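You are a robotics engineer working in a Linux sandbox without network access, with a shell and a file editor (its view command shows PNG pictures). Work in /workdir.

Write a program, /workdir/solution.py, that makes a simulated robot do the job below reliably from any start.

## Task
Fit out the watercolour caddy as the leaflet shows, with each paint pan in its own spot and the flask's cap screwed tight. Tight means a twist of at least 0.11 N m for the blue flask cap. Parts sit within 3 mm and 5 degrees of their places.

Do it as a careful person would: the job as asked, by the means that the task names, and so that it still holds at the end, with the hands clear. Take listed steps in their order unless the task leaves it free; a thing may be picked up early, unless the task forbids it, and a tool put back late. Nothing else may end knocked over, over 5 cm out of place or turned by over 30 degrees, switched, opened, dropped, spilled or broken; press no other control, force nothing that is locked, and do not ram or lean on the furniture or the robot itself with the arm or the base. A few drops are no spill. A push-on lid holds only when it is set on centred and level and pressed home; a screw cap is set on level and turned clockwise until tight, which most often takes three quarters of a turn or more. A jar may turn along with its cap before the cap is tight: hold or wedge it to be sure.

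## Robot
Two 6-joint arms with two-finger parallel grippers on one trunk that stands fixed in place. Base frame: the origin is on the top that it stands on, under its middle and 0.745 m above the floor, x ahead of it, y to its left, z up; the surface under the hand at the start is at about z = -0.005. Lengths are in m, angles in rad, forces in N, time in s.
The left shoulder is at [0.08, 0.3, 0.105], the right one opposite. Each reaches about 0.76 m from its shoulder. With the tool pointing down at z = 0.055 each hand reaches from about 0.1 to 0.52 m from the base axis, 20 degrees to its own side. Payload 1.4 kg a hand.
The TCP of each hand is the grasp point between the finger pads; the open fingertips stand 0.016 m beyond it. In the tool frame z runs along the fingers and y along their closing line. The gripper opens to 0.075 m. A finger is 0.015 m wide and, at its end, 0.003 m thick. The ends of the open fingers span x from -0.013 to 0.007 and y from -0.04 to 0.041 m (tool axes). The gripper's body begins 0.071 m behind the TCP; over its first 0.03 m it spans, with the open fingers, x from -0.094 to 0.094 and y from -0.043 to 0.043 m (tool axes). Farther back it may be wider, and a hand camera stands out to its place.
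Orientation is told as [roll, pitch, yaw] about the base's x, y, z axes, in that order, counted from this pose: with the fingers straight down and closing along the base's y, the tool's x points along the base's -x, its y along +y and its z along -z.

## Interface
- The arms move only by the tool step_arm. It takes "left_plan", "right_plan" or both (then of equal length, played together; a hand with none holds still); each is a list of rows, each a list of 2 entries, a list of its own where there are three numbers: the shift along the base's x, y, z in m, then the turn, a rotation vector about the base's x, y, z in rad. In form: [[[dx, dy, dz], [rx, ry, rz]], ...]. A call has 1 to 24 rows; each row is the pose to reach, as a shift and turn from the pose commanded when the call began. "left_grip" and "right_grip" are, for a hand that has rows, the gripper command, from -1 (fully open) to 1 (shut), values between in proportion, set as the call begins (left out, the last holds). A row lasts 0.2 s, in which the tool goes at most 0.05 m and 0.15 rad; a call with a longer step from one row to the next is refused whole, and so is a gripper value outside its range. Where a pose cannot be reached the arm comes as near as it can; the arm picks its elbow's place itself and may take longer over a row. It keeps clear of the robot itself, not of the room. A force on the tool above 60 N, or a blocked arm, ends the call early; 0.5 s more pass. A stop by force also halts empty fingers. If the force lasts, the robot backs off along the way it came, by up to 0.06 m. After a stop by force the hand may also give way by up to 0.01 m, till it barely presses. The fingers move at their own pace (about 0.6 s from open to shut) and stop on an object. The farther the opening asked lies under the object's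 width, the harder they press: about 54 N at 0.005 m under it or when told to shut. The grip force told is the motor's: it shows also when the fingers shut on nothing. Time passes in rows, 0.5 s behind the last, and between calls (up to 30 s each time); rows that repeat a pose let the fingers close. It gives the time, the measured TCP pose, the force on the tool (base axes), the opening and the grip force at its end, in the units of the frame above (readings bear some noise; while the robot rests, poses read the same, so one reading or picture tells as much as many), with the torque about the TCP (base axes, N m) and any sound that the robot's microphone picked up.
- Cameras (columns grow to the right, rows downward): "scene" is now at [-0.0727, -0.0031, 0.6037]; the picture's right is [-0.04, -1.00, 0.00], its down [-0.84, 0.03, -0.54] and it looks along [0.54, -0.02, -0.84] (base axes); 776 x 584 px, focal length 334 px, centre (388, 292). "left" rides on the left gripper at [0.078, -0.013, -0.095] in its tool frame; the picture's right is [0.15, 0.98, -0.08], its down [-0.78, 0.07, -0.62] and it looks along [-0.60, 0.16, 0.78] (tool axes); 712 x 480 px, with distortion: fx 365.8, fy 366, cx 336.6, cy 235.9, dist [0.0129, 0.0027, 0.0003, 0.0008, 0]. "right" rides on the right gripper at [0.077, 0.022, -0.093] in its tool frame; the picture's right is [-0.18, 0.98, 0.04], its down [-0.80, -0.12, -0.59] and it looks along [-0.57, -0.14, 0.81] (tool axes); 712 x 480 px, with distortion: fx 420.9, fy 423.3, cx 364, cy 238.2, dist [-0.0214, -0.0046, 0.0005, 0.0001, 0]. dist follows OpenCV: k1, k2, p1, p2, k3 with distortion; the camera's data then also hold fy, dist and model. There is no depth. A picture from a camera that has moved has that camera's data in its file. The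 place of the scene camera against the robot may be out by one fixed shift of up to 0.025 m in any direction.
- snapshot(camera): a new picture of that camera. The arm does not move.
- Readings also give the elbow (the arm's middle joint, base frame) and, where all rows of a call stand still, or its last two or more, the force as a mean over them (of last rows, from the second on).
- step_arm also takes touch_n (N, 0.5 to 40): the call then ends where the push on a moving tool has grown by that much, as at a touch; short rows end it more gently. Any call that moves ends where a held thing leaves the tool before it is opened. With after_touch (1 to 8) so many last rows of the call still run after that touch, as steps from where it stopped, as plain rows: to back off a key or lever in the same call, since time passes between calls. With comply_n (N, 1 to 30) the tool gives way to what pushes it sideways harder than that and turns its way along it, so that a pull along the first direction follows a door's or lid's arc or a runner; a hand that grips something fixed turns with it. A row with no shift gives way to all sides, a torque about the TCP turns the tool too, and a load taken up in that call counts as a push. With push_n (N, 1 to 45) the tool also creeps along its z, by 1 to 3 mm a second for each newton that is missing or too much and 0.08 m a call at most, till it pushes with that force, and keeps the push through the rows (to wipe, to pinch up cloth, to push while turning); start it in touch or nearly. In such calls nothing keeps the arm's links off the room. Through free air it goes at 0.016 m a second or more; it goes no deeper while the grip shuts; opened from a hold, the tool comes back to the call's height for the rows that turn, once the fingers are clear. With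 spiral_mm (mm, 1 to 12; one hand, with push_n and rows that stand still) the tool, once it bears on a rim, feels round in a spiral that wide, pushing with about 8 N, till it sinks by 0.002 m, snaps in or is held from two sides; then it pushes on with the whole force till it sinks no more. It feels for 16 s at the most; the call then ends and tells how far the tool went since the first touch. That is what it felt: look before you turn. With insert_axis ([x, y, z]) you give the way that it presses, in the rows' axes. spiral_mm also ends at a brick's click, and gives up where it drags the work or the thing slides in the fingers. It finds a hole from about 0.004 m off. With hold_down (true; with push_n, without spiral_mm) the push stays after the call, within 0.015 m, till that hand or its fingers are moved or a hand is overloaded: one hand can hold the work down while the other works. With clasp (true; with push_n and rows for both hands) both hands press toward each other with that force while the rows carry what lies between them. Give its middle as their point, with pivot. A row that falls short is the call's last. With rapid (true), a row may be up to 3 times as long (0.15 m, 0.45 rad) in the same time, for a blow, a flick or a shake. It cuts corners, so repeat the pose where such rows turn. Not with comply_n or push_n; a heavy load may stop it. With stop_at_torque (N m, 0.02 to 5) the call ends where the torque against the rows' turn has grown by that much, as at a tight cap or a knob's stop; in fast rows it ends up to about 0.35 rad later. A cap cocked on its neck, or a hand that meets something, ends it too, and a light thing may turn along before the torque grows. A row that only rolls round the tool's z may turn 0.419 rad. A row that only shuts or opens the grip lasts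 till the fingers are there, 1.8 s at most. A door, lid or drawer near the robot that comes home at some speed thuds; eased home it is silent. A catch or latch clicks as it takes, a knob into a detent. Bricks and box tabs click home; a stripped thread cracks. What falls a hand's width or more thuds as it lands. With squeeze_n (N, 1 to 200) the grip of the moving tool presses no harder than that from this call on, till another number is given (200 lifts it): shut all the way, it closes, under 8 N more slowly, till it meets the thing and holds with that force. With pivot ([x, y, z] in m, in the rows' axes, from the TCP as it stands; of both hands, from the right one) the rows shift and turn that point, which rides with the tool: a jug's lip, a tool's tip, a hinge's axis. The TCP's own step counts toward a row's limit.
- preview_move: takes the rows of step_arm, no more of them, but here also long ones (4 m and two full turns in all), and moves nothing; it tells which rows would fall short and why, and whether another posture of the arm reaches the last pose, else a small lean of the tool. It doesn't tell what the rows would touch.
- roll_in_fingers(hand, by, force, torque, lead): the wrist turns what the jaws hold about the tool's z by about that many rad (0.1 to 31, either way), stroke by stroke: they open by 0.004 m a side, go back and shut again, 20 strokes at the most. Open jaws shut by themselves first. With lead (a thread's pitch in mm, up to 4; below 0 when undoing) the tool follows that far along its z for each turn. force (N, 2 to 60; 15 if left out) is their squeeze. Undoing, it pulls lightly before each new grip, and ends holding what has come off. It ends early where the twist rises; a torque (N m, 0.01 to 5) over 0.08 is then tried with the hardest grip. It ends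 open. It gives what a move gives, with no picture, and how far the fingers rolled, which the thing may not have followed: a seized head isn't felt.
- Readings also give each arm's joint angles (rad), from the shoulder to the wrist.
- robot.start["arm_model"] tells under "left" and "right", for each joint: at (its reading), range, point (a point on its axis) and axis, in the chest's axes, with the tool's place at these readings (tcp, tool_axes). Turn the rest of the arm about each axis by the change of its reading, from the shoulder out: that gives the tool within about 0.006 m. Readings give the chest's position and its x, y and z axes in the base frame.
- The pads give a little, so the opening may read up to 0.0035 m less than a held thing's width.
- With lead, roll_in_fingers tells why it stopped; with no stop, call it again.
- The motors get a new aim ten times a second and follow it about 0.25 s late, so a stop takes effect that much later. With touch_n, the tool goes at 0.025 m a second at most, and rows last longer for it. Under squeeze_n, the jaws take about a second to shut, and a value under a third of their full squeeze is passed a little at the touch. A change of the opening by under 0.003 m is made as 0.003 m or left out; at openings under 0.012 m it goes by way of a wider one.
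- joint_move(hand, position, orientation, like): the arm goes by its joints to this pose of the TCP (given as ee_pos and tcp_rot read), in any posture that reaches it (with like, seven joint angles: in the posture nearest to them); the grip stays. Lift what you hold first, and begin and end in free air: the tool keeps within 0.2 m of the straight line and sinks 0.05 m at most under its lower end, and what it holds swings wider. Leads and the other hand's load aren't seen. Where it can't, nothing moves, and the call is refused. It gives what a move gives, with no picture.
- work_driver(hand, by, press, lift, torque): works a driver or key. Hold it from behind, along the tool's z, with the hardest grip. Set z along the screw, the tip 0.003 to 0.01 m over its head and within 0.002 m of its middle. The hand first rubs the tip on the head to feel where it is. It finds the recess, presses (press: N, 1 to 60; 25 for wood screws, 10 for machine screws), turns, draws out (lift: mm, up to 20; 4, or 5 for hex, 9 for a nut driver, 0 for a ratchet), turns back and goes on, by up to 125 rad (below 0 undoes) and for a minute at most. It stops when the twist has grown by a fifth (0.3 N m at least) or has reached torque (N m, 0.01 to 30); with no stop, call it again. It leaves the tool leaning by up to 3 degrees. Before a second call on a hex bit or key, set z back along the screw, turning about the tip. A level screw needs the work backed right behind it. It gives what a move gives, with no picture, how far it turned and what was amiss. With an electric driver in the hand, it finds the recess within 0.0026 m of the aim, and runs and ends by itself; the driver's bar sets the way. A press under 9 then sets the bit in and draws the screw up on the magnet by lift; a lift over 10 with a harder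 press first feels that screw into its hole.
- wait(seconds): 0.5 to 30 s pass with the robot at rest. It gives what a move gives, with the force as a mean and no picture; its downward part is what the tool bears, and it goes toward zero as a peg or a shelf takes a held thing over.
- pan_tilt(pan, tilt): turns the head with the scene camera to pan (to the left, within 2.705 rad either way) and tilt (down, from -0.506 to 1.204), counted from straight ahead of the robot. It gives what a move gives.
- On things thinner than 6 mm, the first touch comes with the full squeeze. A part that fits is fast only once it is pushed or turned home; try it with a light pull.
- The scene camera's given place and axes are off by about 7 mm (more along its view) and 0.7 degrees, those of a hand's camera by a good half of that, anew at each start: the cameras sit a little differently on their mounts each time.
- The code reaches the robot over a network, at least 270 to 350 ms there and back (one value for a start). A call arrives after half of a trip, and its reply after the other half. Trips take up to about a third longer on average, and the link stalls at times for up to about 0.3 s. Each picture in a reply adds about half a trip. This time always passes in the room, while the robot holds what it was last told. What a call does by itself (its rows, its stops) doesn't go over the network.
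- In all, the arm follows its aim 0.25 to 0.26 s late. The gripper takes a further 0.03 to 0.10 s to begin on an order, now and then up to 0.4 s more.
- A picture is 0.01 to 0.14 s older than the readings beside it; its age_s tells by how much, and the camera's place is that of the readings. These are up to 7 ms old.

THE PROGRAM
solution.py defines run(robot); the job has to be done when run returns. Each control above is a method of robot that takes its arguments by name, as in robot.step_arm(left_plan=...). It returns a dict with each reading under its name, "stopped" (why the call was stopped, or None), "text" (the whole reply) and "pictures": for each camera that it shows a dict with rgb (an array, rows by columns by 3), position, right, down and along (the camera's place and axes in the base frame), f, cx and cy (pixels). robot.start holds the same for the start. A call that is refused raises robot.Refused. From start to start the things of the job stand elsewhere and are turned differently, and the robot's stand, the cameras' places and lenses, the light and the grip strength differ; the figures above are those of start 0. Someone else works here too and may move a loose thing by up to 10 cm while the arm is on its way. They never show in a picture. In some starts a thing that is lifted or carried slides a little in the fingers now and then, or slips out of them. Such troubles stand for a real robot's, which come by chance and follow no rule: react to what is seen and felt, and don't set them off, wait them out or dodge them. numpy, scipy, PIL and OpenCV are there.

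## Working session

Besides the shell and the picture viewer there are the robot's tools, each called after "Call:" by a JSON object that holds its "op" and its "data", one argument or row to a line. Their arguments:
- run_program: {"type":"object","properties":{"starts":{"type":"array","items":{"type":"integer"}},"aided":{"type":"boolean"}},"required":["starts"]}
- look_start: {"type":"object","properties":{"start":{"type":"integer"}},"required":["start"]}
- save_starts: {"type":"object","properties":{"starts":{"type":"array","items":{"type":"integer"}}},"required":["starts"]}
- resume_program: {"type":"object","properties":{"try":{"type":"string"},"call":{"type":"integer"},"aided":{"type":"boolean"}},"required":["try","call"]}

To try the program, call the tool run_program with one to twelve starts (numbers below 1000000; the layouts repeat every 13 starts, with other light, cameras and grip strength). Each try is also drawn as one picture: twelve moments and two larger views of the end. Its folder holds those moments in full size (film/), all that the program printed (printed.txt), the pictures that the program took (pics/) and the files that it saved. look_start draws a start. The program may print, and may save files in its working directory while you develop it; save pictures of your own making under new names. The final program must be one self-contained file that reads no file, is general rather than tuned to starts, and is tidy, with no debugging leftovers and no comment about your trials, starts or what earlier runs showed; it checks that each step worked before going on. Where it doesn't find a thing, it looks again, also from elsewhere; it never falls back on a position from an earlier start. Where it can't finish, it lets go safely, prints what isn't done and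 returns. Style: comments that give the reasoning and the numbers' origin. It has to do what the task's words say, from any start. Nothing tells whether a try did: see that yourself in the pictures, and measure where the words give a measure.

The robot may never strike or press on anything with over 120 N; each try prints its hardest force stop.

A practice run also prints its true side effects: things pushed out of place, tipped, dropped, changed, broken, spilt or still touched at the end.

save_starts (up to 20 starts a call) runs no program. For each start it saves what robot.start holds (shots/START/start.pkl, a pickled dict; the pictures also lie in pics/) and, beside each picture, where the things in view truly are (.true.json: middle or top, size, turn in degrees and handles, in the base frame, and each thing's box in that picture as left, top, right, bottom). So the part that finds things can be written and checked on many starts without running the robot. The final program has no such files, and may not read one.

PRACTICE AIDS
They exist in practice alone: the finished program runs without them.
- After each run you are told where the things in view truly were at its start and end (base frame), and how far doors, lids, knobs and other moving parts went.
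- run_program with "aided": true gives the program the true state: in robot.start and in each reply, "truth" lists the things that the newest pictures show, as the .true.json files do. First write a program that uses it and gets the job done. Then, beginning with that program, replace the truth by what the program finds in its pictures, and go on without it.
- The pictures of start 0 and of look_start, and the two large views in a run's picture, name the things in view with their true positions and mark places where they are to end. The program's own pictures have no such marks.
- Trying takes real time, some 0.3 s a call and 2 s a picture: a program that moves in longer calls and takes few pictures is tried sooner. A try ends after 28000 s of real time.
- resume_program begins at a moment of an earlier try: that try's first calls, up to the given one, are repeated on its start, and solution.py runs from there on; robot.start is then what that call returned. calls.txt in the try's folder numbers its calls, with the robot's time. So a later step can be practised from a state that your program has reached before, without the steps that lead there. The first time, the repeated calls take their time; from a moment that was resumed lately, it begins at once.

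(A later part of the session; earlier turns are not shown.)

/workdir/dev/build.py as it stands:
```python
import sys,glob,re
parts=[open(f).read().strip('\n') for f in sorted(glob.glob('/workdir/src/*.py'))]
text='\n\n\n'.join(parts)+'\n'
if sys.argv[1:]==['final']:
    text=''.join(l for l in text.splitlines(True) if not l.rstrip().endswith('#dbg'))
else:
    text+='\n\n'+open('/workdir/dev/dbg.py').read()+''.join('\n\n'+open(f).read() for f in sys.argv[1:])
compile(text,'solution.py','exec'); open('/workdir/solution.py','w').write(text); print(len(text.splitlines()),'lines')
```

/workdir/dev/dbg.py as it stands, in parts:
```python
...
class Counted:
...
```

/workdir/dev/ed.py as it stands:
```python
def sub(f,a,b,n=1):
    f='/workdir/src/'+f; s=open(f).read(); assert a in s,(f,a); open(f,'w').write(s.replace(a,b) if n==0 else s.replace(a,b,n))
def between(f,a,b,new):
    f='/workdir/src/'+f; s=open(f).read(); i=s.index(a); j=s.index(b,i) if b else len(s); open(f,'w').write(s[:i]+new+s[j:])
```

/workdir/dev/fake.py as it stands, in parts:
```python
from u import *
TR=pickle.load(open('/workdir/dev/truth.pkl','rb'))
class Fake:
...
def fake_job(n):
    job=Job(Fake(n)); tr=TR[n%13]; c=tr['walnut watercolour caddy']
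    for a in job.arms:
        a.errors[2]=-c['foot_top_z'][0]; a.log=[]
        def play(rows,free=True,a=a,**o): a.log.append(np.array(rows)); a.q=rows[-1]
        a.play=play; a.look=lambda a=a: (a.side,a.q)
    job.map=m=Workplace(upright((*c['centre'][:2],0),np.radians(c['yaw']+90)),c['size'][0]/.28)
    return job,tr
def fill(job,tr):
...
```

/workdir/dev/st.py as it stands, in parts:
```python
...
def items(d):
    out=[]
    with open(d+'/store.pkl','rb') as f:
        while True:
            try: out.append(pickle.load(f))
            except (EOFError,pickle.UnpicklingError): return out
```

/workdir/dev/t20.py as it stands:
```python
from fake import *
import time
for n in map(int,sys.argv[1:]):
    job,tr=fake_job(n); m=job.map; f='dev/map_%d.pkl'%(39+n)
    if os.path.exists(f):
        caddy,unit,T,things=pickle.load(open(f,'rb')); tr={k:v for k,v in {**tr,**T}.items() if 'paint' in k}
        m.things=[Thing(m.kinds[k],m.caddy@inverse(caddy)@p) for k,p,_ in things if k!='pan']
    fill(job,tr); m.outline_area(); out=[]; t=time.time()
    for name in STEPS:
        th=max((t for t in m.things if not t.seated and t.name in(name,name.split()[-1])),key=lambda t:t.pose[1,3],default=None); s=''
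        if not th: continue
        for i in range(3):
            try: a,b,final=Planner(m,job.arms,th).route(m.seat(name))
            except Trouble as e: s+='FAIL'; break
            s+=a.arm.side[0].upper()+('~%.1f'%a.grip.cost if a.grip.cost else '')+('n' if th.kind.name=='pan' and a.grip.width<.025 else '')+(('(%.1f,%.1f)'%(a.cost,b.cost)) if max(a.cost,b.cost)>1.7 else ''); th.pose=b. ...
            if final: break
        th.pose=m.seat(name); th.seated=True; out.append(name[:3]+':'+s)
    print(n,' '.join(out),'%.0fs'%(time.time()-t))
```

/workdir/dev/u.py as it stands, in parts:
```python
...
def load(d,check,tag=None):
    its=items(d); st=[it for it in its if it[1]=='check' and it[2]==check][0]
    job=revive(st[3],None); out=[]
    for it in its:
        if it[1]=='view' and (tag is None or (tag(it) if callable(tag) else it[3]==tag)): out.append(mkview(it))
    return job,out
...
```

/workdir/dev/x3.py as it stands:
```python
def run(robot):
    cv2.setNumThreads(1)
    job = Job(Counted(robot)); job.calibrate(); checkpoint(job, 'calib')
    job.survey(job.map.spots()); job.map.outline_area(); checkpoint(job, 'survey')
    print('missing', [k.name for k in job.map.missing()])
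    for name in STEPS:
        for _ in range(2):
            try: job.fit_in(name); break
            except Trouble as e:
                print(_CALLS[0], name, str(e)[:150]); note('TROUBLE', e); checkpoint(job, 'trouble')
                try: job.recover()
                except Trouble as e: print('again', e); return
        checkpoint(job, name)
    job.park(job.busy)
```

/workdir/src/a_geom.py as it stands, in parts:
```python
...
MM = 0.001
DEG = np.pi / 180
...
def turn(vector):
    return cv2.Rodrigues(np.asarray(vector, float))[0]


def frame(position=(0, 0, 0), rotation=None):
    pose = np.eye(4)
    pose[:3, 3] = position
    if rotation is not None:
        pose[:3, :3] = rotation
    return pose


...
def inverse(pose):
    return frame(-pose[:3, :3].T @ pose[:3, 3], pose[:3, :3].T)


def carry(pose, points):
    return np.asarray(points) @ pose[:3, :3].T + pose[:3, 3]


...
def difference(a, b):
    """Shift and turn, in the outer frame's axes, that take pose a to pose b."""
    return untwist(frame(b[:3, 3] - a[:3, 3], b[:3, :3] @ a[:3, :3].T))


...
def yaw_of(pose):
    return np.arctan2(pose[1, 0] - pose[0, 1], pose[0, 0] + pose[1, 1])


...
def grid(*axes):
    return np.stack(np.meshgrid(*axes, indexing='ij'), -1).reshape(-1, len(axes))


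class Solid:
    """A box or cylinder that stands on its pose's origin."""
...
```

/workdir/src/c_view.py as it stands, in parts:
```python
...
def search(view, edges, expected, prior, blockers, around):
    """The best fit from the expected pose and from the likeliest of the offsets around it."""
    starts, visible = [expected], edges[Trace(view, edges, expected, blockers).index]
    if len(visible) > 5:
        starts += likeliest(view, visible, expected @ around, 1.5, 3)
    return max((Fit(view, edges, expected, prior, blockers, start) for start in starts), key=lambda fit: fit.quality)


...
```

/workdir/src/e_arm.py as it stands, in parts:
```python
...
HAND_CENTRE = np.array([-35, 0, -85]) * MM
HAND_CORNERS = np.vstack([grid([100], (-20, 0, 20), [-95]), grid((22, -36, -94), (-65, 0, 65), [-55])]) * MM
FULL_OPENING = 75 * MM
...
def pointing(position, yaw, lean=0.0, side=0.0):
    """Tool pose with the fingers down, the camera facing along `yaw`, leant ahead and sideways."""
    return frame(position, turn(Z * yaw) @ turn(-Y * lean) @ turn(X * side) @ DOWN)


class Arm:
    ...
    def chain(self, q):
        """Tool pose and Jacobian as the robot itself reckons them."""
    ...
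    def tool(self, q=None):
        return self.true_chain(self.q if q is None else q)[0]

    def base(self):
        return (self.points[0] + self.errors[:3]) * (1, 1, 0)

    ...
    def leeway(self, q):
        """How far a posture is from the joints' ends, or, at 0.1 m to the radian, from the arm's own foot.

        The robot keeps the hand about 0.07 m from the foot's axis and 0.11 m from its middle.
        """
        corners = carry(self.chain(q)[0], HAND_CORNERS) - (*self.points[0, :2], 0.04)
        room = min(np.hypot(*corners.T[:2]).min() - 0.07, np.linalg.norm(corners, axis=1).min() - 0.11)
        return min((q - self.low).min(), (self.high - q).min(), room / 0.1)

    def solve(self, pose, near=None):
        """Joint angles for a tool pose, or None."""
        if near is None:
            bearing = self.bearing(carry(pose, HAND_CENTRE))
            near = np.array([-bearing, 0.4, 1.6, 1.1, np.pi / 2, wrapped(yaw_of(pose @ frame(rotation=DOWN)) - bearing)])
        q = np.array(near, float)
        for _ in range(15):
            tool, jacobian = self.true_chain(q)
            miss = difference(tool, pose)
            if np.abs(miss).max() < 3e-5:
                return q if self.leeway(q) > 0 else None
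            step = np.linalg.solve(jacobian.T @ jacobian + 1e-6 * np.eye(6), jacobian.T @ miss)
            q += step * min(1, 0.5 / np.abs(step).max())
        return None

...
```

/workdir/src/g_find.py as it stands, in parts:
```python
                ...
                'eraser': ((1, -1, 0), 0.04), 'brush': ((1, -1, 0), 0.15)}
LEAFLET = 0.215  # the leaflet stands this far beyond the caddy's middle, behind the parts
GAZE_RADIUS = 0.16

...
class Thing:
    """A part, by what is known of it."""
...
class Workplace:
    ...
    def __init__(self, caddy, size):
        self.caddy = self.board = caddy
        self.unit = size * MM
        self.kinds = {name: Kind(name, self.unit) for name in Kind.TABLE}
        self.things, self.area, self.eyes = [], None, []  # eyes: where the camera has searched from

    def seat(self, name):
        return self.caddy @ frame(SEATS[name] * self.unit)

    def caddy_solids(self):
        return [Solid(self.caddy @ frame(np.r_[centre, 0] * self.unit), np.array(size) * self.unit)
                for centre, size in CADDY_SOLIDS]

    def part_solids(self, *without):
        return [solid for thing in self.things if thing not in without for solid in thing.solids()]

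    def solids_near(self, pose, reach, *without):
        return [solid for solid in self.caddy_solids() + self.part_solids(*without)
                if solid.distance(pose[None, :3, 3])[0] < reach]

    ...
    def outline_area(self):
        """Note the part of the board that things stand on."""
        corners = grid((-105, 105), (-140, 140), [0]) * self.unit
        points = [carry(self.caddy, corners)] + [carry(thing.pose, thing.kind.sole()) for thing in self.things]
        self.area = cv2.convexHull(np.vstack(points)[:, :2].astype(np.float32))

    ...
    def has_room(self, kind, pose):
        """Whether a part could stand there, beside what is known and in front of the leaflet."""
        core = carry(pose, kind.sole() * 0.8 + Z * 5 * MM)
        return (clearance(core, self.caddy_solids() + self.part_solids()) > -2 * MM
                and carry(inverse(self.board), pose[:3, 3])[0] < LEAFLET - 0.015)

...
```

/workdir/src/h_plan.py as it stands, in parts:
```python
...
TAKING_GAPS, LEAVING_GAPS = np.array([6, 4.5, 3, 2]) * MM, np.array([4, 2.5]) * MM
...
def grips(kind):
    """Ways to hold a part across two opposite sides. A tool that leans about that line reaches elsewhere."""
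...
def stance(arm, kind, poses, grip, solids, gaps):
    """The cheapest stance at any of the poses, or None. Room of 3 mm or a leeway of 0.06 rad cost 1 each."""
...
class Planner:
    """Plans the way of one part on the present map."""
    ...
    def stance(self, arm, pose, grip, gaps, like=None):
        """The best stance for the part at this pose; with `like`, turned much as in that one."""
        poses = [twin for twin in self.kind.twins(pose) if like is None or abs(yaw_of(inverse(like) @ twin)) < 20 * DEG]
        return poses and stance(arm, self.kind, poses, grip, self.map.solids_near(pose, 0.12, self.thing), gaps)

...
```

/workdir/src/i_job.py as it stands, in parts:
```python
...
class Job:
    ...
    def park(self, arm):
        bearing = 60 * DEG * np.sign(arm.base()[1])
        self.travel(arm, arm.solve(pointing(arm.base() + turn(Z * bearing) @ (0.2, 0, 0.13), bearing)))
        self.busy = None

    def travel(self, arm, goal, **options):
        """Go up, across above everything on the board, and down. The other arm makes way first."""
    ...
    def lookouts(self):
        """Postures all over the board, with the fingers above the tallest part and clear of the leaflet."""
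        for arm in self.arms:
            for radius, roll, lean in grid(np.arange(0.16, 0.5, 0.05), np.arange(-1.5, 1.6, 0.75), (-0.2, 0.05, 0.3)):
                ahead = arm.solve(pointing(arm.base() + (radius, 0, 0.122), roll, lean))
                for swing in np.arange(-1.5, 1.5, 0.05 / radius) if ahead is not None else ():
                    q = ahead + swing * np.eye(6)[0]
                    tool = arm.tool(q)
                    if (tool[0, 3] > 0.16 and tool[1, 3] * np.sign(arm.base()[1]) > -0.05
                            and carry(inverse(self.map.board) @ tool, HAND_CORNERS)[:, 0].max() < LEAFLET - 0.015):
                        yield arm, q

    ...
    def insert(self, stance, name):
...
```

```bash
cd /workdir && python3 - <<'E'
import sys; sys.path.insert(0,'/workdir/dev')
from ed import *
sub('g_find.py',"LEAFLET = 0.215  # the leaflet stands this far beyond the caddy's middle, behind the parts\n","""# The leaflet's foot is at least this far beyond the caddy's middle. It leans back by 30 degrees.
LEAFLET = 0.2
""")
sub('g_find.py',"LEAFLET - 0.015","LEAFLET")
sub('g_find.py',"        self.unit = size * MM\n","        self.leaflet = Solid(caddy @ frame((LEAFLET, -0.4, 0), turn(-Y * 60 * DEG)), np.array([0.6, 0.52, 0]))\n        self.unit = size * MM\n")
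sub('g_find.py',"for solid in self.caddy_solids() + self.part_solids(*without)\n","for solid in [self.leaflet] + self.caddy_solids() + self.part_solids(*without)\n")
sub('i_job.py',"and carry(inverse(self.map.board) @ tool, HAND_CORNERS)[:, 0].max() < LEAFLET - 0.015):","and carry(inverse(self.map.board), tool[:3, 3])[0] < LEAFLET - 0.04):")
E
OMP_NUM_THREADS=1 python3 dev/fake.py 2>&1 | tail; python3 dev/build.py dev/x3.py; export OMP_NUM_THREADS=1; (python3 dev/t20.py 0 1 2 3 4 5 6 > /tmp/a.txt 2>&1 & python3 dev/t20.py 7 8 9 10 11 12 > /tmp/b.txt 2>&1; wait); cat /tmp/a.txt /tmp/b.txt | cut -c1-420
```

```text
0 88 left 12 135 X 233 z 97 lee 0.03 right 18 217 X 212 z 103 lee 0.02 [2 3 4 4 4] 0.9s
2 87 left 14 168 X 211 z 103 lee 0.02 right 16 221 X 260 z 96 lee 0.05 [3 3 3 4 4] 0.9s
4 100 left 17 199 X 227 z 98 lee 0.02 right 15 209 X 201 z 101 lee 0.07 [2 3 4 4 4] 0.9s
6 106 left 17 210 X 237 z 99 lee 0.06 right 16 170 X 212 z 100 lee 0.03 [3 3 3 4 4] 0.9s
8 102 left 16 179 X 239 z 102 lee 0.04 right 16 216 X 226 z 99 lee 0.03 [4 4 4 5 5] 0.9s
10 85 left 13 192 X 276 z 102 lee 0.12 right 14 173 X 235 z 99 lee 0.05 [3 3 3 4 4] 0.9s
12 101 left 16 194 X 291 z 99 lee 0.02 right 15 211 X 247 z 97 lee 0.02 [3 3 4 4 4] 0.9s
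1528 lines
0 far:L nea:RL yel:L~0.6n ora:L red:L pin:RL pur:RL blu:L tea:L gre:RL bei:L bro:L gre:R~0.6(1.1,1.8) bla:R~0.6 fla:R~0.6 cap:R(0.4,2.4) era:R~0.6 dis:RL cup:R bru:L 4s
1 far:L nea:R~0.6 yel:RnL ora:L red:L pin:RL pur:L blu:L tea:L gre:RnL bei:RnL bro:L~0.6 gre:L bla:R~0.6 fla:R cap:R era:R dis:R~0.6L cup:R bru:L 3s
2 far:L nea:RL yel:L~0.6n ora:L red:L pin:L pur:L blu:RL tea:RnL gre:L~0.6 bei:RnL bro:L gre:L bla:RL fla:R~0.6 cap:RL era:RL dis:RL cup:R bru:L 5s
3 far:L nea:RL yel:RnL ora:L~0.6 red:L~2.5(3.1,3.2) pin:RnL pur:L blu:L~0.6 tea:L gre:L bei:L~0.6 bro:L gre:L bla:L fla:R~0.6 cap:RL era:RL dis:RL~2.5(2.9,5.1) cup:R bru:L 4s
4 far:L nea:RL yel:L ora:L red:L~0.6 pin:L pur:RL blu:RnL tea:Ln gre:L~0.6 bei:RL bro:RL gre:L bla:L~0.6nL fla:R~0.6 cap:RL era:RL dis:RL~0.6(1.0,1.8) cup:R bru:L 5s
5 far:L nea:RL yel:Ln ora:L red:L pin:L pur:RL blu:RnL tea:RnL gre:L~0.6 bei:L~0.6 bro:RL gre:L~0.6(2.0,1.5) bla:L fla:R~0.6 cap:RL era:R~0.6(1.0,1.8) dis:RRR cup:R bru:L 5s
6 far:L nea:RL yel:L ora:L red:L pin:L~0.6 pur:L blu:L tea:Ln gre:L bei:L bro:L~0.6 gre:L bla:L fla:RL cap:RL era:RL dis:FAIL cup:R~0.6 bru:L~0.6(1.1,2.6) 4s
7 far:L nea:RL yel:RL ora:L red:L pin:L pur:RnL blu:R~0.6 tea:RnL gre:L bei:RL bro:R~0.6(1.0,2.0) gre:L bla:L fla:R cap:R era:R dis:RL cup:R bru:L 4s
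8 far:L nea:RL yel:L ora:RL red:L pin:L pur:L blu:R~0.6 tea:RL gre:L bei:RL bro:L gre:R~0.6(1.8,1.4) bla:L cap:R era:R dis:FAIL cup:R bru:L 3s
9 far:L nea:RL yel:L ora:L red:L pin:RL pur:L~0.6 blu:L tea:Ln gre:L bei:L~0.6 bro:L gre:RL bla:L~0.6 fla:R~0.6 cap:RL era:RL dis:RL(0.4,2.1) cup:R bru:L 4s
10 far:L nea:RL yel:L ora:L red:L~0.6 pin:L pur:L blu:RL tea:L gre:RL bei:L~0.6(2.1,1.3) bro:L gre:L bla:L fla:R~0.6 cap:RL era:RL dis:RL(0.4,2.1) cup:R bru:L 5s
11 far:L nea:R~0.6(1.0,1.7) yel:Ln ora:RL red:L~0.6 pin:L pur:R~0.6L blu:L tea:RL gre:L bei:RnL bro:L gre:R~0.6 bla:L fla:R cap:R era:R dis:R~0.6(2.6,1.3)L cup:R bru:L 3s
12 far:L nea:RL yel:Ln ora:RL red:L pin:RnL pur:L blu:L tea:Ln gre:L bei:RnL bro:RnL gre:L~0.6 bla:L~0.6 fla:R~0.6 cap:R(0.4,2.1) era:R~0.6 dis:R~0.6(1.7,1.3)L cup:R bru:L 4s
```

```bash
cd /workdir && cat > /tmp/l.py <<'E'
import sys; sys.path.insert(0,'/workdir/dev')
from fake import *
for n in (3,5,6,8):
    job,tr=fake_job(n); m=job.map; f='dev/map_%d.pkl'%(39+n)
    caddy,unit,T,things=pickle.load(open(f,'rb')); tr={k:v for k,v in {**tr,**T}.items() if 'paint' in k}
    m.things=[Thing(m.kinds[k],m.caddy@inverse(caddy)@p) for k,p,_ in things if k!='pan']; fill(job,tr); m.outline_area()
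    th=[t for t in m.things if t.name=='dish'][0]; m.things=[th]; P=Planner(m,job.arms,th)
    for a in job.arms:
      for nm,pose in (('take',th.pose),('seat',m.seat('dish'))):
        print(n,a.side,nm,(pose[:3,3]-a.base()).round(3),round(yaw_of(pose)/DEG),[ (s and round(s.cost,1)) for g in grips(th.kind) for s in [P.stance(a,pose,g,LEAVING_GAPS)]])
E
python3 /tmp/l.py | sed 's/np.float64//g'; python3 -c "
import pickle;s=pickle.load(open('/workdir/shots/0/start.pkl','rb'));print(s['arm_model']['left']['range'])"
```

```text
3 left take [ 0.19 -0.61 -0.  ] 110 [None, None, None, None, None]
3 left seat [ 0.14 -0.03  0.01] 6 [None, None, None, None, (5.1)]
3 right take [ 0.19 -0.01 -0.  ] 110 [(0.9), None, (1.4), None, (3.6)]
3 right seat [0.14 0.57 0.01] 6 [None, None, None, None, None]
5 left take [ 0.21 -0.63 -0.  ] 40 [None, None, None, None, None]
5 left seat [ 0.13 -0.05  0.01] 5 [None, None, None, None, (3.6)]
5 right take [ 0.21 -0.03 -0.  ] 40 [(0.7), (1.4), (1.4), (3.4), (3.6)]
5 right seat [0.13 0.55 0.01] 5 [None, None, None, None, None]
6 left take [ 0.27 -0.55 -0.  ] 170 [None, None, None, None, None]
6 left seat [0.14 0.02 0.01] 13 [None, None, None, None, None]
6 right take [ 0.27  0.05 -0.  ] 170 [(0.7), (1.3), (1.4), (3.2), (3.4)]
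6 right seat [0.14 0.62 0.01] 13 [None, None, None, None, None]
8 left take [ 0.14 -0.65  0.  ] -4 [None, None, None, None, None]
8 left seat [ 0.17 -0.1   0.01] -4 [(0.7), (1.4), (1.4), (3.4), (3.4)]
8 right take [ 0.14 -0.05  0.  ] -4 [None, None, None, None, None]
8 right seat [0.17 0.5  0.01] -4 [None, None, None, (3.2), None]
[[-2.58309, 3.01942], [-1.53589, 2.05949], [0.0, 0.0], [0.03491, 3.05433], [-1.53589, 1.53589], [0.03491, 3.10669], [-2.05949, 2.05949]]
```

```bash
cd /workdir && cat > dev/x4.py <<'E'
def run(robot):
    import re
    job = Job(Counted(robot)); out = []
    for arm in job.arms: job.park(arm)
    arm = job.arms[0]
    job.travel(arm, arm.solve(pointing(arm.base() + (0.26, 0, 0.12), 0)), opening=0.05)
    for b in (0, -0.7, 1.1):
      for z in (0.03, 0.07, 0.125):
        for lean in (-0.5, -0.25, 0, 0.25, 0.5) if b == 0 else (0,):
            line = []
            for roll in np.arange(-2, 2.1, 0.5):
                R = np.r_[0.3, np.linspace(0.25, 0.074, 23)]
                r = robot.preview_move(left_plan=[difference(arm.aim, pointing(arm.base() + turn(Z * b) @ (r, 0, z), b + roll, lean)).reshape(2, 3).tolist() for r in R])
                out.append((b, z, lean, roll, r['text']))
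    pickle.dump(out, open('prev.pkl', 'wb'))
E
python3 dev/build.py dev/x4.py
```

```text
1529 lines
```

Call:
{"op": "run_program", "data": {
  "starts": [55],
  "aided": true
}}

```text
start 55: the program ran to its end; ended at 82 s after 192 calls; force stops 0; side effects: none; picture: runs/013_start55/film.png
truly, at the start (base frame, m): walnut watercolour caddy middle [0.253, 0.187, 0.018], turned -84.0 degrees; black pan rack middle [0.398, 0.205, 0.009], turned 92.0 degrees; black pan rack middle [0.427, -0.146, 0.009], turned -90.0 degrees; yellow paint pan middle [0.376, -0.152, 0.009], turned -105.0 degrees; orange paint pan middle [0.369, -0.1, 0.009], turned -97.0 degrees; pink paint pan middle [0.327, -0.141, 0.009], turned 31.0 degrees; purple paint pan middle [0.312, 0.453, 0.009], turned -176.0 degrees; blue paint pan middle [0.265, -0.155, 0.009], turned 44.0 degrees; teal paint pan middle [0.331, 0.362, 0.009], turned -95.0 degrees; beige paint pan middle [0.316, -0.083, 0.009], turned 137.0 degrees; brown paint pan middle [0.177, 0.446, 0.009], turned 61.0 degrees; grey paint pan middle [0.271, 0.366, 0.009], turned 78.0 degrees; black paint pan middle [0.255, -0.087, 0.009], turned 81.0 degrees; square water flask middle [0.368, -0.215, 0.033], turned 70.0 degrees; small rinsing cup middle [0.462, -0.28, 0.02], turned 60.0 degrees; twin mixing dish middle [0.26, -0.305, 0.01], turned 21.0 degrees
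truly, at the end (base frame, m): walnut watercolour caddy middle [0.253, 0.187, 0.018], turned -84.0 degrees; black pan rack middle [0.398, 0.205, 0.009], turned 92.0 degrees; black pan rack middle [0.427, -0.146, 0.009], turned -90.0 degrees; yellow paint pan middle [0.376, -0.152, 0.009], turned -105.0 degrees; orange paint pan middle [0.369, -0.1, 0.009], turned -97.0 degrees; pink paint pan middle [0.327, -0.141, 0.009], turned 31.0 degrees; purple paint pan middle [0.312, 0.453, 0.009], turned -176.0 degrees; blue paint pan middle [0.265, -0.155, 0.009], turned 44.0 degrees; teal paint pan middle [0.331, 0.362, 0.009], turned -95.0 degrees; green paint pan middle [0.259, 0.417, 0.009], turned -17.0 degrees; beige paint pan middle [0.316, -0.083, 0.009], turned 137.0 degrees; grey paint pan middle [0.271, 0.366, 0.009], turned 78.0 degrees; black paint pan middle [0.255, -0.087, 0.009], turned 81.0 degrees; square water flask middle [0.368, -0.215, 0.033], turned 70.0 degrees; small rinsing cup middle [0.462, -0.28, 0.02], turned 60.0 degrees; twin mixing dish middle [0.26, -0.305, 0.01], turned 21.0 degrees
```

```bash
cd /workdir && python3 - <<'E'
import pickle,re,numpy as np
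out=pickle.load(open('runs/013_start55/prev.pkl','rb')); R = np.r_[0.3, np.linspace(0.25, 0.074, 23)]
print(out[20][4]); print(out[0][4])
for i in range(0,len(out),9):
    print(out[i][:3],[ ('%3.0f'%(R[int(re.search(r'\(row (\d+)',t).group(1))-1]*1e3)+(' ' if 'meet' in t else '*')) if 'short' in t else ' -- ' for *_,t in out[i:i+9]])
E
```

```text
left hand would fall short: row 20, 21, 22, 23, 24 (row 20: the arm would meet the robot's body; short by 0.006 m and 0.0 rad; no clear posture reaches the last pose from here)
left hand would fall short: row 17, 18, 19, 20, 21, 22, 23, 24 (row 17: the arm would meet the robot's body; short by 0.008 m and 0.0 rad; no clear posture reaches the last pose from here)
(0, 0.03, -0.5) ['130 ', ' 98 ', ' 98 ', ' 98 ', ' 98 ', ' -- ', ' -- ', ' 98 ', '130 ']
(0, 0.03, -0.25) ['122 ', '106 ', ' 90 ', '130 ', '122 ', ' 74 ', ' 90 ', '106 ', '122 ']
(0, 0.03, 0) ['130 ', '114 ', '106 ', '154 ', '154 ', ' 82 ', '106 ', '114 ', '122 ']
(0, 0.03, 0.25) ['122 ', '114 ', '114 ', '170 ', '186 ', '114 ', '114 ', '114 ', '122 ']
(0, 0.03, 0.5) ['300*', '114 ', '122 ', '178 ', '202 ', '114 ', '122 ', '114 ', '300*']
(0, 0.07, -0.5) ['122 ', ' 98 ', ' 82 ', '300*', '300*', '300*', ' 82 ', ' 98 ', '122 ']
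(0, 0.07, -0.25) ['122 ', ' 98 ', ' 90 ', ' 98 ', ' 98 ', ' 74 ', ' 90 ', '106 ', '122 ']
(0, 0.07, 0) ['122 ', '106 ', ' 98 ', '130 ', '130 ', ' 74 ', ' 98 ', '106 ', '114 ']
(0, 0.07, 0.25) ['114 ', '106 ', '114 ', '154 ', '170 ', ' 90 ', '106 ', '106 ', '114 ']
(0, 0.07, 0.5) ['300*', '106 ', '122 ', '178 ', '202 ', ' 98 ', '114 ', '106 ', '300*']
(0, 0.125, -0.5) ['114*', '114*', '300*', '300*', '300*', '300*', '300*', '114*', '114*']
(0, 0.125, -0.25) ['106*', ' 98*', ' 90*', '300*', '300*', '300*', ' 90*', ' 98*', '106*']
(0, 0.125, 0) ['106*', ' 90*', ' 90 ', ' 74 ', ' -- ', ' 74 ', ' 90 ', ' 90*', '106*']
(0, 0.125, 0.25) ['146*', ' 98*', ' 90 ', ' 74 ', ' 90 ', ' 74 ', ' 82 ', ' 98*', '146*']
(0, 0.125, 0.5) ['300*', '138*', ' 90*', ' -- ', '146 ', ' -- ', ' 90*', '138*', '300*']
(-0.7, 0.03, 0) ['122 ', '122 ', '106 ', '154 ', '154 ', ' 82 ', '106 ', '114 ', '130 ']
(-0.7, 0.07, 0) ['122 ', '106 ', ' 98 ', '122 ', '130 ', ' 82 ', ' 98 ', '106 ', '122 ']
(-0.7, 0.125, 0) ['114*', ' 90*', ' 90 ', ' 82 ', ' 74 ', ' 74 ', ' 90 ', ' 90*', '114*']
(1.1, 0.03, 0) ['130 ', '130 ', '106 ', '146 ', '154 ', '122 ', '130 ', '138 ', '146 ']
(1.1, 0.07, 0) ['114 ', '114 ', ' 98 ', '130 ', '130 ', '114 ', '122 ', '114 ', '114 ']
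(1.1, 0.125, 0) ['106*', ' 90*', ' 90 ', ' 74 ', ' 74 ', ' 74 ', ' 90 ', ' 90 ', '106*']
```

```bash
cd /workdir && python3 - <<'E'
import sys; sys.path.insert(0,'/workdir/dev')
from ed import *
between('e_arm.py',"        The robot keeps the hand about","    def solve",'''        By preview_move, the robot keeps the hand 0.06 m from the foot's axis, and 0.08 m on its left.
        """
        corners = (carry(self.chain(q)[0], HAND_CORNERS) - self.points[0]).T
        room = np.hypot(corners[0], corners[1] - corners[1].clip(0, 0.02)).min() - 0.06
        return min((q - self.low).min(), (self.high - q).min(), room / 0.1)

''')
sub('e_arm.py',"grid([100], (-20, 0, 20), [-95]), grid((22, -36, -94), (-65, 0, 65), [-55])","grid([115], (-25, 0, 25), [-95]), grid((22, -17, -55, -94), (-65, 0, 65), [-55])")
E
python3 /tmp/l.py | sed 's/np.float64//g' | grep -v "None, None, None, None, None"
```

```text
3 left seat [ 0.14 -0.03  0.01] 6 [(0.9), (1.7), (1.4), (3.6), (3.4)]
3 right take [ 0.19 -0.01 -0.  ] 110 [(0.8), (2.0), (1.4), None, (3.6)]
5 left seat [ 0.13 -0.05  0.01] 5 [(1.0), (2.7), (1.5), None, (3.5)]
5 right take [ 0.21 -0.03 -0.  ] 40 [(0.7), (1.3), (1.4), (3.2), (3.6)]
6 left seat [0.14 0.02 0.01] 13 [(1.0), (1.7), (1.5), (3.5), (3.4)]
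6 right take [ 0.27  0.05 -0.  ] 170 [(0.7), (1.3), (1.4), (3.2), (3.4)]
8 left seat [ 0.17 -0.1   0.01] -4 [(0.7), (1.3), (1.3), (3.2), (3.2)]
8 right take [ 0.14 -0.05  0.  ] -4 [(0.8), (1.6), (1.4), None, (3.3)]
8 right seat [0.17 0.5  0.01] -4 [None, None, None, (3.2), None]
```

```bash
cd /workdir && python3 dev/build.py dev/x3.py
```

```text
1528 lines
```

Call:
{"op": "run_program", "data": {
  "starts": [52,55,58,60],
  "aided": true
}}

```text
start 52: the program crashed; ended at 95 s after 44 calls; force stops 0; side effects: none; picture: runs/014_start52/film.png
truly, at the start (base frame, m): walnut watercolour caddy middle [0.305, 0.12, 0.024], turned -97.0 degrees; black pan rack middle [0.453, 0.102, 0.015], turned 83.0 degrees; black pan rack middle [0.409, -0.26, 0.015], turned 83.0 degrees; yellow paint pan middle [0.245, -0.165, 0.015], turned -11.0 degrees; orange paint pan middle [0.41, 0.376, 0.015], turned 71.0 degrees; red paint pan middle [0.336, 0.383, 0.015], turned 143.0 degrees; pink paint pan middle [0.347, -0.268, 0.015], turned -104.0 degrees; purple paint pan middle [0.299, -0.222, 0.015], turned 65.0 degrees; blue paint pan middle [0.289, 0.304, 0.015], turned -61.0 degrees; teal paint pan middle [0.355, 0.334, 0.015], turned 69.0 degrees; green paint pan middle [0.301, -0.181, 0.015], turned -101.0 degrees; beige paint pan middle [0.284, 0.4, 0.015], turned -34.0 degrees; brown paint pan middle [0.407, 0.331, 0.015], turned -109.0 degrees; grey paint pan middle [0.245, -0.22, 0.015], turned -29.0 degrees; black paint pan middle [0.365, -0.184, 0.015], turned 65.0 degrees; square water flask middle [0.337, -0.334, 0.04], turned -154.0 degrees
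truly, at the end (base frame, m): walnut watercolour caddy middle [0.305, 0.12, 0.024], turned -97.0 degrees; black pan rack middle [0.453, 0.102, 0.015], turned 83.0 degrees; black pan rack middle [0.409, -0.26, 0.015], turned 83.0 degrees; yellow paint pan middle [0.245, -0.165, 0.015], turned -11.0 degrees; orange paint pan middle [0.41, 0.376, 0.015], turned 71.0 degrees; red paint pan middle [0.336, 0.383, 0.015], turned 143.0 degrees; pink paint pan middle [0.347, -0.268, 0.015], turned -104.0 degrees; purple paint pan middle [0.299, -0.222, 0.015], turned 65.0 degrees; blue paint pan middle [0.289, 0.304, 0.015], turned -61.0 degrees; teal paint pan middle [0.355, 0.334, 0.015], turned 69.0 degrees; green paint pan middle [0.301, -0.181, 0.015], turned -101.0 degrees; beige paint pan middle [0.284, 0.4, 0.015], turned -34.0 degrees; brown paint pan middle [0.407, 0.331, 0.015], turned -109.0 degrees; grey paint pan middle [0.245, -0.22, 0.015], turned -29.0 degrees; black paint pan middle [0.365, -0.184, 0.015], turned 65.0 degrees; square water flask middle [0.337, -0.334, 0.04], turned -154.0 degrees
Traceback (most recent call last):
  File "solution.py", line 1517, in run
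    job = Job(Counted(robot)); job.calibrate(); checkpoint(job, 'calib')
                                                ~~~~~~~~~~^^^^^^^^^^^^^^
  File "solution.py", line 1487, in checkpoint
    store('check', name, plain(job)); note('CHECKPOINT', name, 'cpu %.0f' % _time.process_time(), 't %.0f' % keep.last['time_s'])
    ~~~~~^^^^^^^^^^^^^^^^^^^^^^^^^^^
  File "solution.py", line 1461, in store
    with open('store.pkl', 'ab') as f: pickle.dump((_CALLS[0],) + a, f)
                                       ~~~~~~~~~~~^^^^^^^^^^^^^^^^^^^^^
_pickle.PicklingError: Can't pickle <class '<run_path>.Solid'>: import of module '<run_path>' failed

start 55: the program crashed; ended at 98 s after 43 calls; force stops 0; side effects: none; picture: runs/014_start55/film.png
truly, at the start (base frame, m): walnut watercolour caddy middle [0.253, 0.187, 0.018], turned -84.0 degrees; black pan rack middle [0.398, 0.205, 0.009], turned 92.0 degrees; black pan rack middle [0.427, -0.146, 0.009], turned -90.0 degrees; yellow paint pan middle [0.376, -0.152, 0.009], turned -105.0 degrees; orange paint pan middle [0.369, -0.1, 0.009], turned -97.0 degrees; pink paint pan middle [0.327, -0.141, 0.009], turned 31.0 degrees; purple paint pan middle [0.312, 0.453, 0.009], turned -176.0 degrees; blue paint pan middle [0.265, -0.155, 0.009], turned 44.0 degrees; teal paint pan middle [0.331, 0.362, 0.009], turned -95.0 degrees; beige paint pan middle [0.316, -0.083, 0.009], turned 137.0 degrees; brown paint pan middle [0.177, 0.446, 0.009], turned 61.0 degrees; grey paint pan middle [0.271, 0.366, 0.009], turned 78.0 degrees; black paint pan middle [0.255, -0.087, 0.009], turned 81.0 degrees; square water flask middle [0.368, -0.215, 0.033], turned 70.0 degrees; small rinsing cup middle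 [0.462, -0.28, 0.02], turned 60.0 degrees; twin mixing dish middle [0.26, -0.305, 0.01], turned 21.0 degrees
truly, at the end (base frame, m): walnut watercolour caddy middle [0.253, 0.187, 0.018], turned -84.0 degrees; black pan rack middle [0.398, 0.205, 0.009], turned 92.0 degrees; black pan rack middle [0.427, -0.146, 0.009], turned -90.0 degrees; yellow paint pan middle [0.376, -0.152, 0.009], turned -105.0 degrees; orange paint pan middle [0.369, -0.1, 0.009], turned -97.0 degrees; red paint pan middle [0.174, 0.377, 0.009], turned -120.0 degrees; pink paint pan middle [0.327, -0.141, 0.009], turned 31.0 degrees; purple paint pan middle [0.312, 0.453, 0.009], turned -176.0 degrees; blue paint pan middle [0.265, -0.155, 0.009], turned 44.0 degrees; teal paint pan middle [0.331, 0.362, 0.009], turned -95.0 degrees; green paint pan middle [0.259, 0.417, 0.009], turned -17.0 degrees; beige paint pan middle [0.316, -0.083, 0.009], turned 137.0 degrees; brown paint pan middle [0.177, 0.446, 0.009], turned 61.0 degrees; grey paint pan middle [0.271, 0.366, 0.009], turned 78.0 degrees; black paint pan middle [0.255, -0.087, 0.009], turned 81.0 degrees; square water flask middle [0.368, -0.215, 0.033], turned 70.0 degrees
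Traceback (most recent call last):
  File "solution.py", line 1517, in run
    job = Job(Counted(robot)); job.calibrate(); checkpoint(job, 'calib')
                                                ~~~~~~~~~~^^^^^^^^^^^^^^
  File "solution.py", line 1487, in checkpoint
    store('check', name, plain(job)); note('CHECKPOINT', name, 'cpu %.0f' % _time.process_time(), 't %.0f' % keep.last['time_s'])
    ~~~~~^^^^^^^^^^^^^^^^^^^^^^^^^^^
  File "solution.py", line 1461, in store
    with open('store.pkl', 'ab') as f: pickle.dump((_CALLS[0],) + a, f)
                                       ~~~~~~~~~~~^^^^^^^^^^^^^^^^^^^^^
_pickle.PicklingError: Can't pickle <class '<run_path>.Solid'>: import of module '<run_path>' failed

start 58: the program crashed; ended at 94 s after 43 calls; force stops 0; side effects: none; picture: runs/014_start58/film.png
truly, at the start (base frame, m): walnut watercolour caddy middle [0.259, 0.251, 0.018], turned -77.0 degrees; black pan rack middle [0.405, 0.296, 0.01], turned 106.0 degrees; black pan rack middle [0.464, -0.057, 0.01], turned 97.0 degrees; yellow paint pan middle [0.407, -0.039, 0.01], turned 66.0 degrees; orange paint pan middle [0.154, 0.487, 0.01], turned -72.0 degrees; red paint pan middle [0.253, 0.436, 0.01], turned 131.0 degrees; pink paint pan middle [0.369, -0.081, 0.01], turned 78.0 degrees; purple paint pan middle [0.301, -0.024, 0.01], turned 50.0 degrees; blue paint pan middle [0.284, 0.485, 0.01], turned 174.0 degrees; teal paint pan middle [0.389, 0.004, 0.01], turned -78.0 degrees; green paint pan middle [0.188, 0.44, 0.01], turned -153.0 degrees; beige paint pan middle [0.359, -0.034, 0.01], turned -5.0 degrees; brown paint pan middle [0.312, -0.072, 0.01], turned -75.0 degrees; grey paint pan middle [0.221, 0.474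, 0.01], turned 16.0 degrees; black paint pan middle [0.306, 0.435, 0.01], turned -172.0 degrees; square water flask middle [0.431, -0.158, 0.032], turned 16.0 degrees
truly, at the end (base frame, m): walnut watercolour caddy middle [0.259, 0.251, 0.018], turned -77.0 degrees; black pan rack middle [0.405, 0.296, 0.01], turned 106.0 degrees; black pan rack middle [0.464, -0.057, 0.01], turned 97.0 degrees; yellow paint pan middle [0.407, -0.039, 0.01], turned 66.0 degrees; red paint pan middle [0.253, 0.436, 0.01], turned 131.0 degrees; pink paint pan middle [0.369, -0.081, 0.01], turned 78.0 degrees; purple paint pan middle [0.301, -0.024, 0.01], turned 50.0 degrees; blue paint pan middle [0.284, 0.485, 0.01], turned 174.0 degrees; teal paint pan middle [0.389, 0.004, 0.01], turned -78.0 degrees; green paint pan middle [0.188, 0.44, 0.01], turned -153.0 degrees; beige paint pan middle [0.359, -0.034, 0.01], turned -5.0 degrees; brown paint pan middle [0.312, -0.072, 0.01], turned -75.0 degrees; grey paint pan middle [0.221, 0.474, 0.01], turned 16.0 degrees; black paint pan middle [0.306, 0.435, 0.01], turned -172.0 degrees; square water flask middle [0.431, -0.158, 0.032], turned 16.0 degrees; small rinsing cup middle [0.511, -0.169, 0.02], turned 174.0 degrees
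Traceback (most recent call last):
  File "solution.py", line 1517, in run
    job = Job(Counted(robot)); job.calibrate(); checkpoint(job, 'calib')
                                                ~~~~~~~~~~^^^^^^^^^^^^^^
  File "solution.py", line 1487, in checkpoint
    store('check', name, plain(job)); note('CHECKPOINT', name, 'cpu %.0f' % _time.process_time(), 't %.0f' % keep.last['time_s'])
    ~~~~~^^^^^^^^^^^^^^^^^^^^^^^^^^^
  File "solution.py", line 1461, in store
    with open('store.pkl', 'ab') as f: pickle.dump((_CALLS[0],) + a, f)
                                       ~~~~~~~~~~~^^^^^^^^^^^^^^^^^^^^^
_pickle.PicklingError: Can't pickle <class '<run_path>.Solid'>: import of module '<run_path>' failed

start 60: the program crashed; ended at 96 s after 43 calls; force stops 0; side effects: none; picture: runs/014_start60/film.png
truly, at the start (base frame, m): walnut watercolour caddy middle [0.265, 0.118, 0.022], turned -94.0 degrees; black pan rack middle [0.414, 0.104, 0.014], turned -100.0 degrees; black pan rack middle [0.377, -0.257, 0.014], turned 91.0 degrees; yellow paint pan middle [0.38, 0.3, 0.014], turned 61.0 degrees; orange paint pan middle [0.269, -0.221, 0.014], turned -124.0 degrees; red paint pan middle [0.259, 0.289, 0.014], turned 88.0 degrees; pink paint pan middle [0.32, 0.369, 0.014], turned 35.0 degrees; purple paint pan middle [0.212, -0.156, 0.014], turned -165.0 degrees; blue paint pan middle [0.284, -0.159, 0.014], turned 145.0 degrees; teal paint pan middle [0.324, -0.244, 0.014], turned -92.0 degrees; green paint pan middle [0.289, 0.331, 0.014], turned 104.0 degrees; beige paint pan middle [0.33, -0.165, 0.014], turned -35.0 degrees; grey paint pan middle [0.219, -0.213, 0.014], turned -36.0 degrees; black paint pan middle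 [0.387, 0.362, 0.014], turned -140.0 degrees; square water flask middle [0.315, -0.318, 0.036], turned -99.0 degrees; small rinsing cup middle [0.359, -0.391, 0.024], turned 98.0 degrees
truly, at the end (base frame, m): walnut watercolour caddy middle [0.265, 0.118, 0.022], turned -94.0 degrees; black pan rack middle [0.414, 0.104, 0.014], turned -100.0 degrees; black pan rack middle [0.377, -0.257, 0.014], turned 91.0 degrees; yellow paint pan middle [0.38, 0.3, 0.014], turned 61.0 degrees; orange paint pan middle [0.269, -0.221, 0.014], turned -124.0 degrees; red paint pan middle [0.259, 0.289, 0.014], turned 88.0 degrees; pink paint pan middle [0.32, 0.369, 0.014], turned 35.0 degrees; purple paint pan middle [0.212, -0.156, 0.014], turned -165.0 degrees; blue paint pan middle [0.284, -0.159, 0.014], turned 145.0 degrees; teal paint pan middle [0.324, -0.244, 0.014], turned -92.0 degrees; green paint pan middle [0.289, 0.331, 0.014], turned 104.0 degrees; beige paint pan middle [0.33, -0.165, 0.014], turned -35.0 degrees; brown paint pan middle [0.226, 0.393, 0.014], turned 159.0 degrees; grey paint pan middle [0.219, -0.213, 0.014], turned -36.0 degrees; black paint pan middle [0.387, 0.362, 0.014], turned -140.0 degrees; square water flask middle [0.315, -0.318, 0.036], turned -99.0 degrees
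Traceback (most recent call last):
  File "solution.py", line 1517, in run
    job = Job(Counted(robot)); job.calibrate(); checkpoint(job, 'calib')
                                                ~~~~~~~~~~^^^^^^^^^^^^^^
  File "solution.py", line 1487, in checkpoint
    store('check', name, plain(job)); note('CHECKPOINT', name, 'cpu %.0f' % _time.process_time(), 't %.0f' % keep.last['time_s'])
    ~~~~~^^^^^^^^^^^^^^^^^^^^^^^^^^^
  File "solution.py", line 1461, in store
    with open('store.pkl', 'ab') as f: pickle.dump((_CALLS[0],) + a, f)
                                       ~~~~~~~~~~~^^^^^^^^^^^^^^^^^^^^^
_pickle.PicklingError: Can't pickle <class '<run_path>.Solid'>: import of module '<run_path>' failed
```

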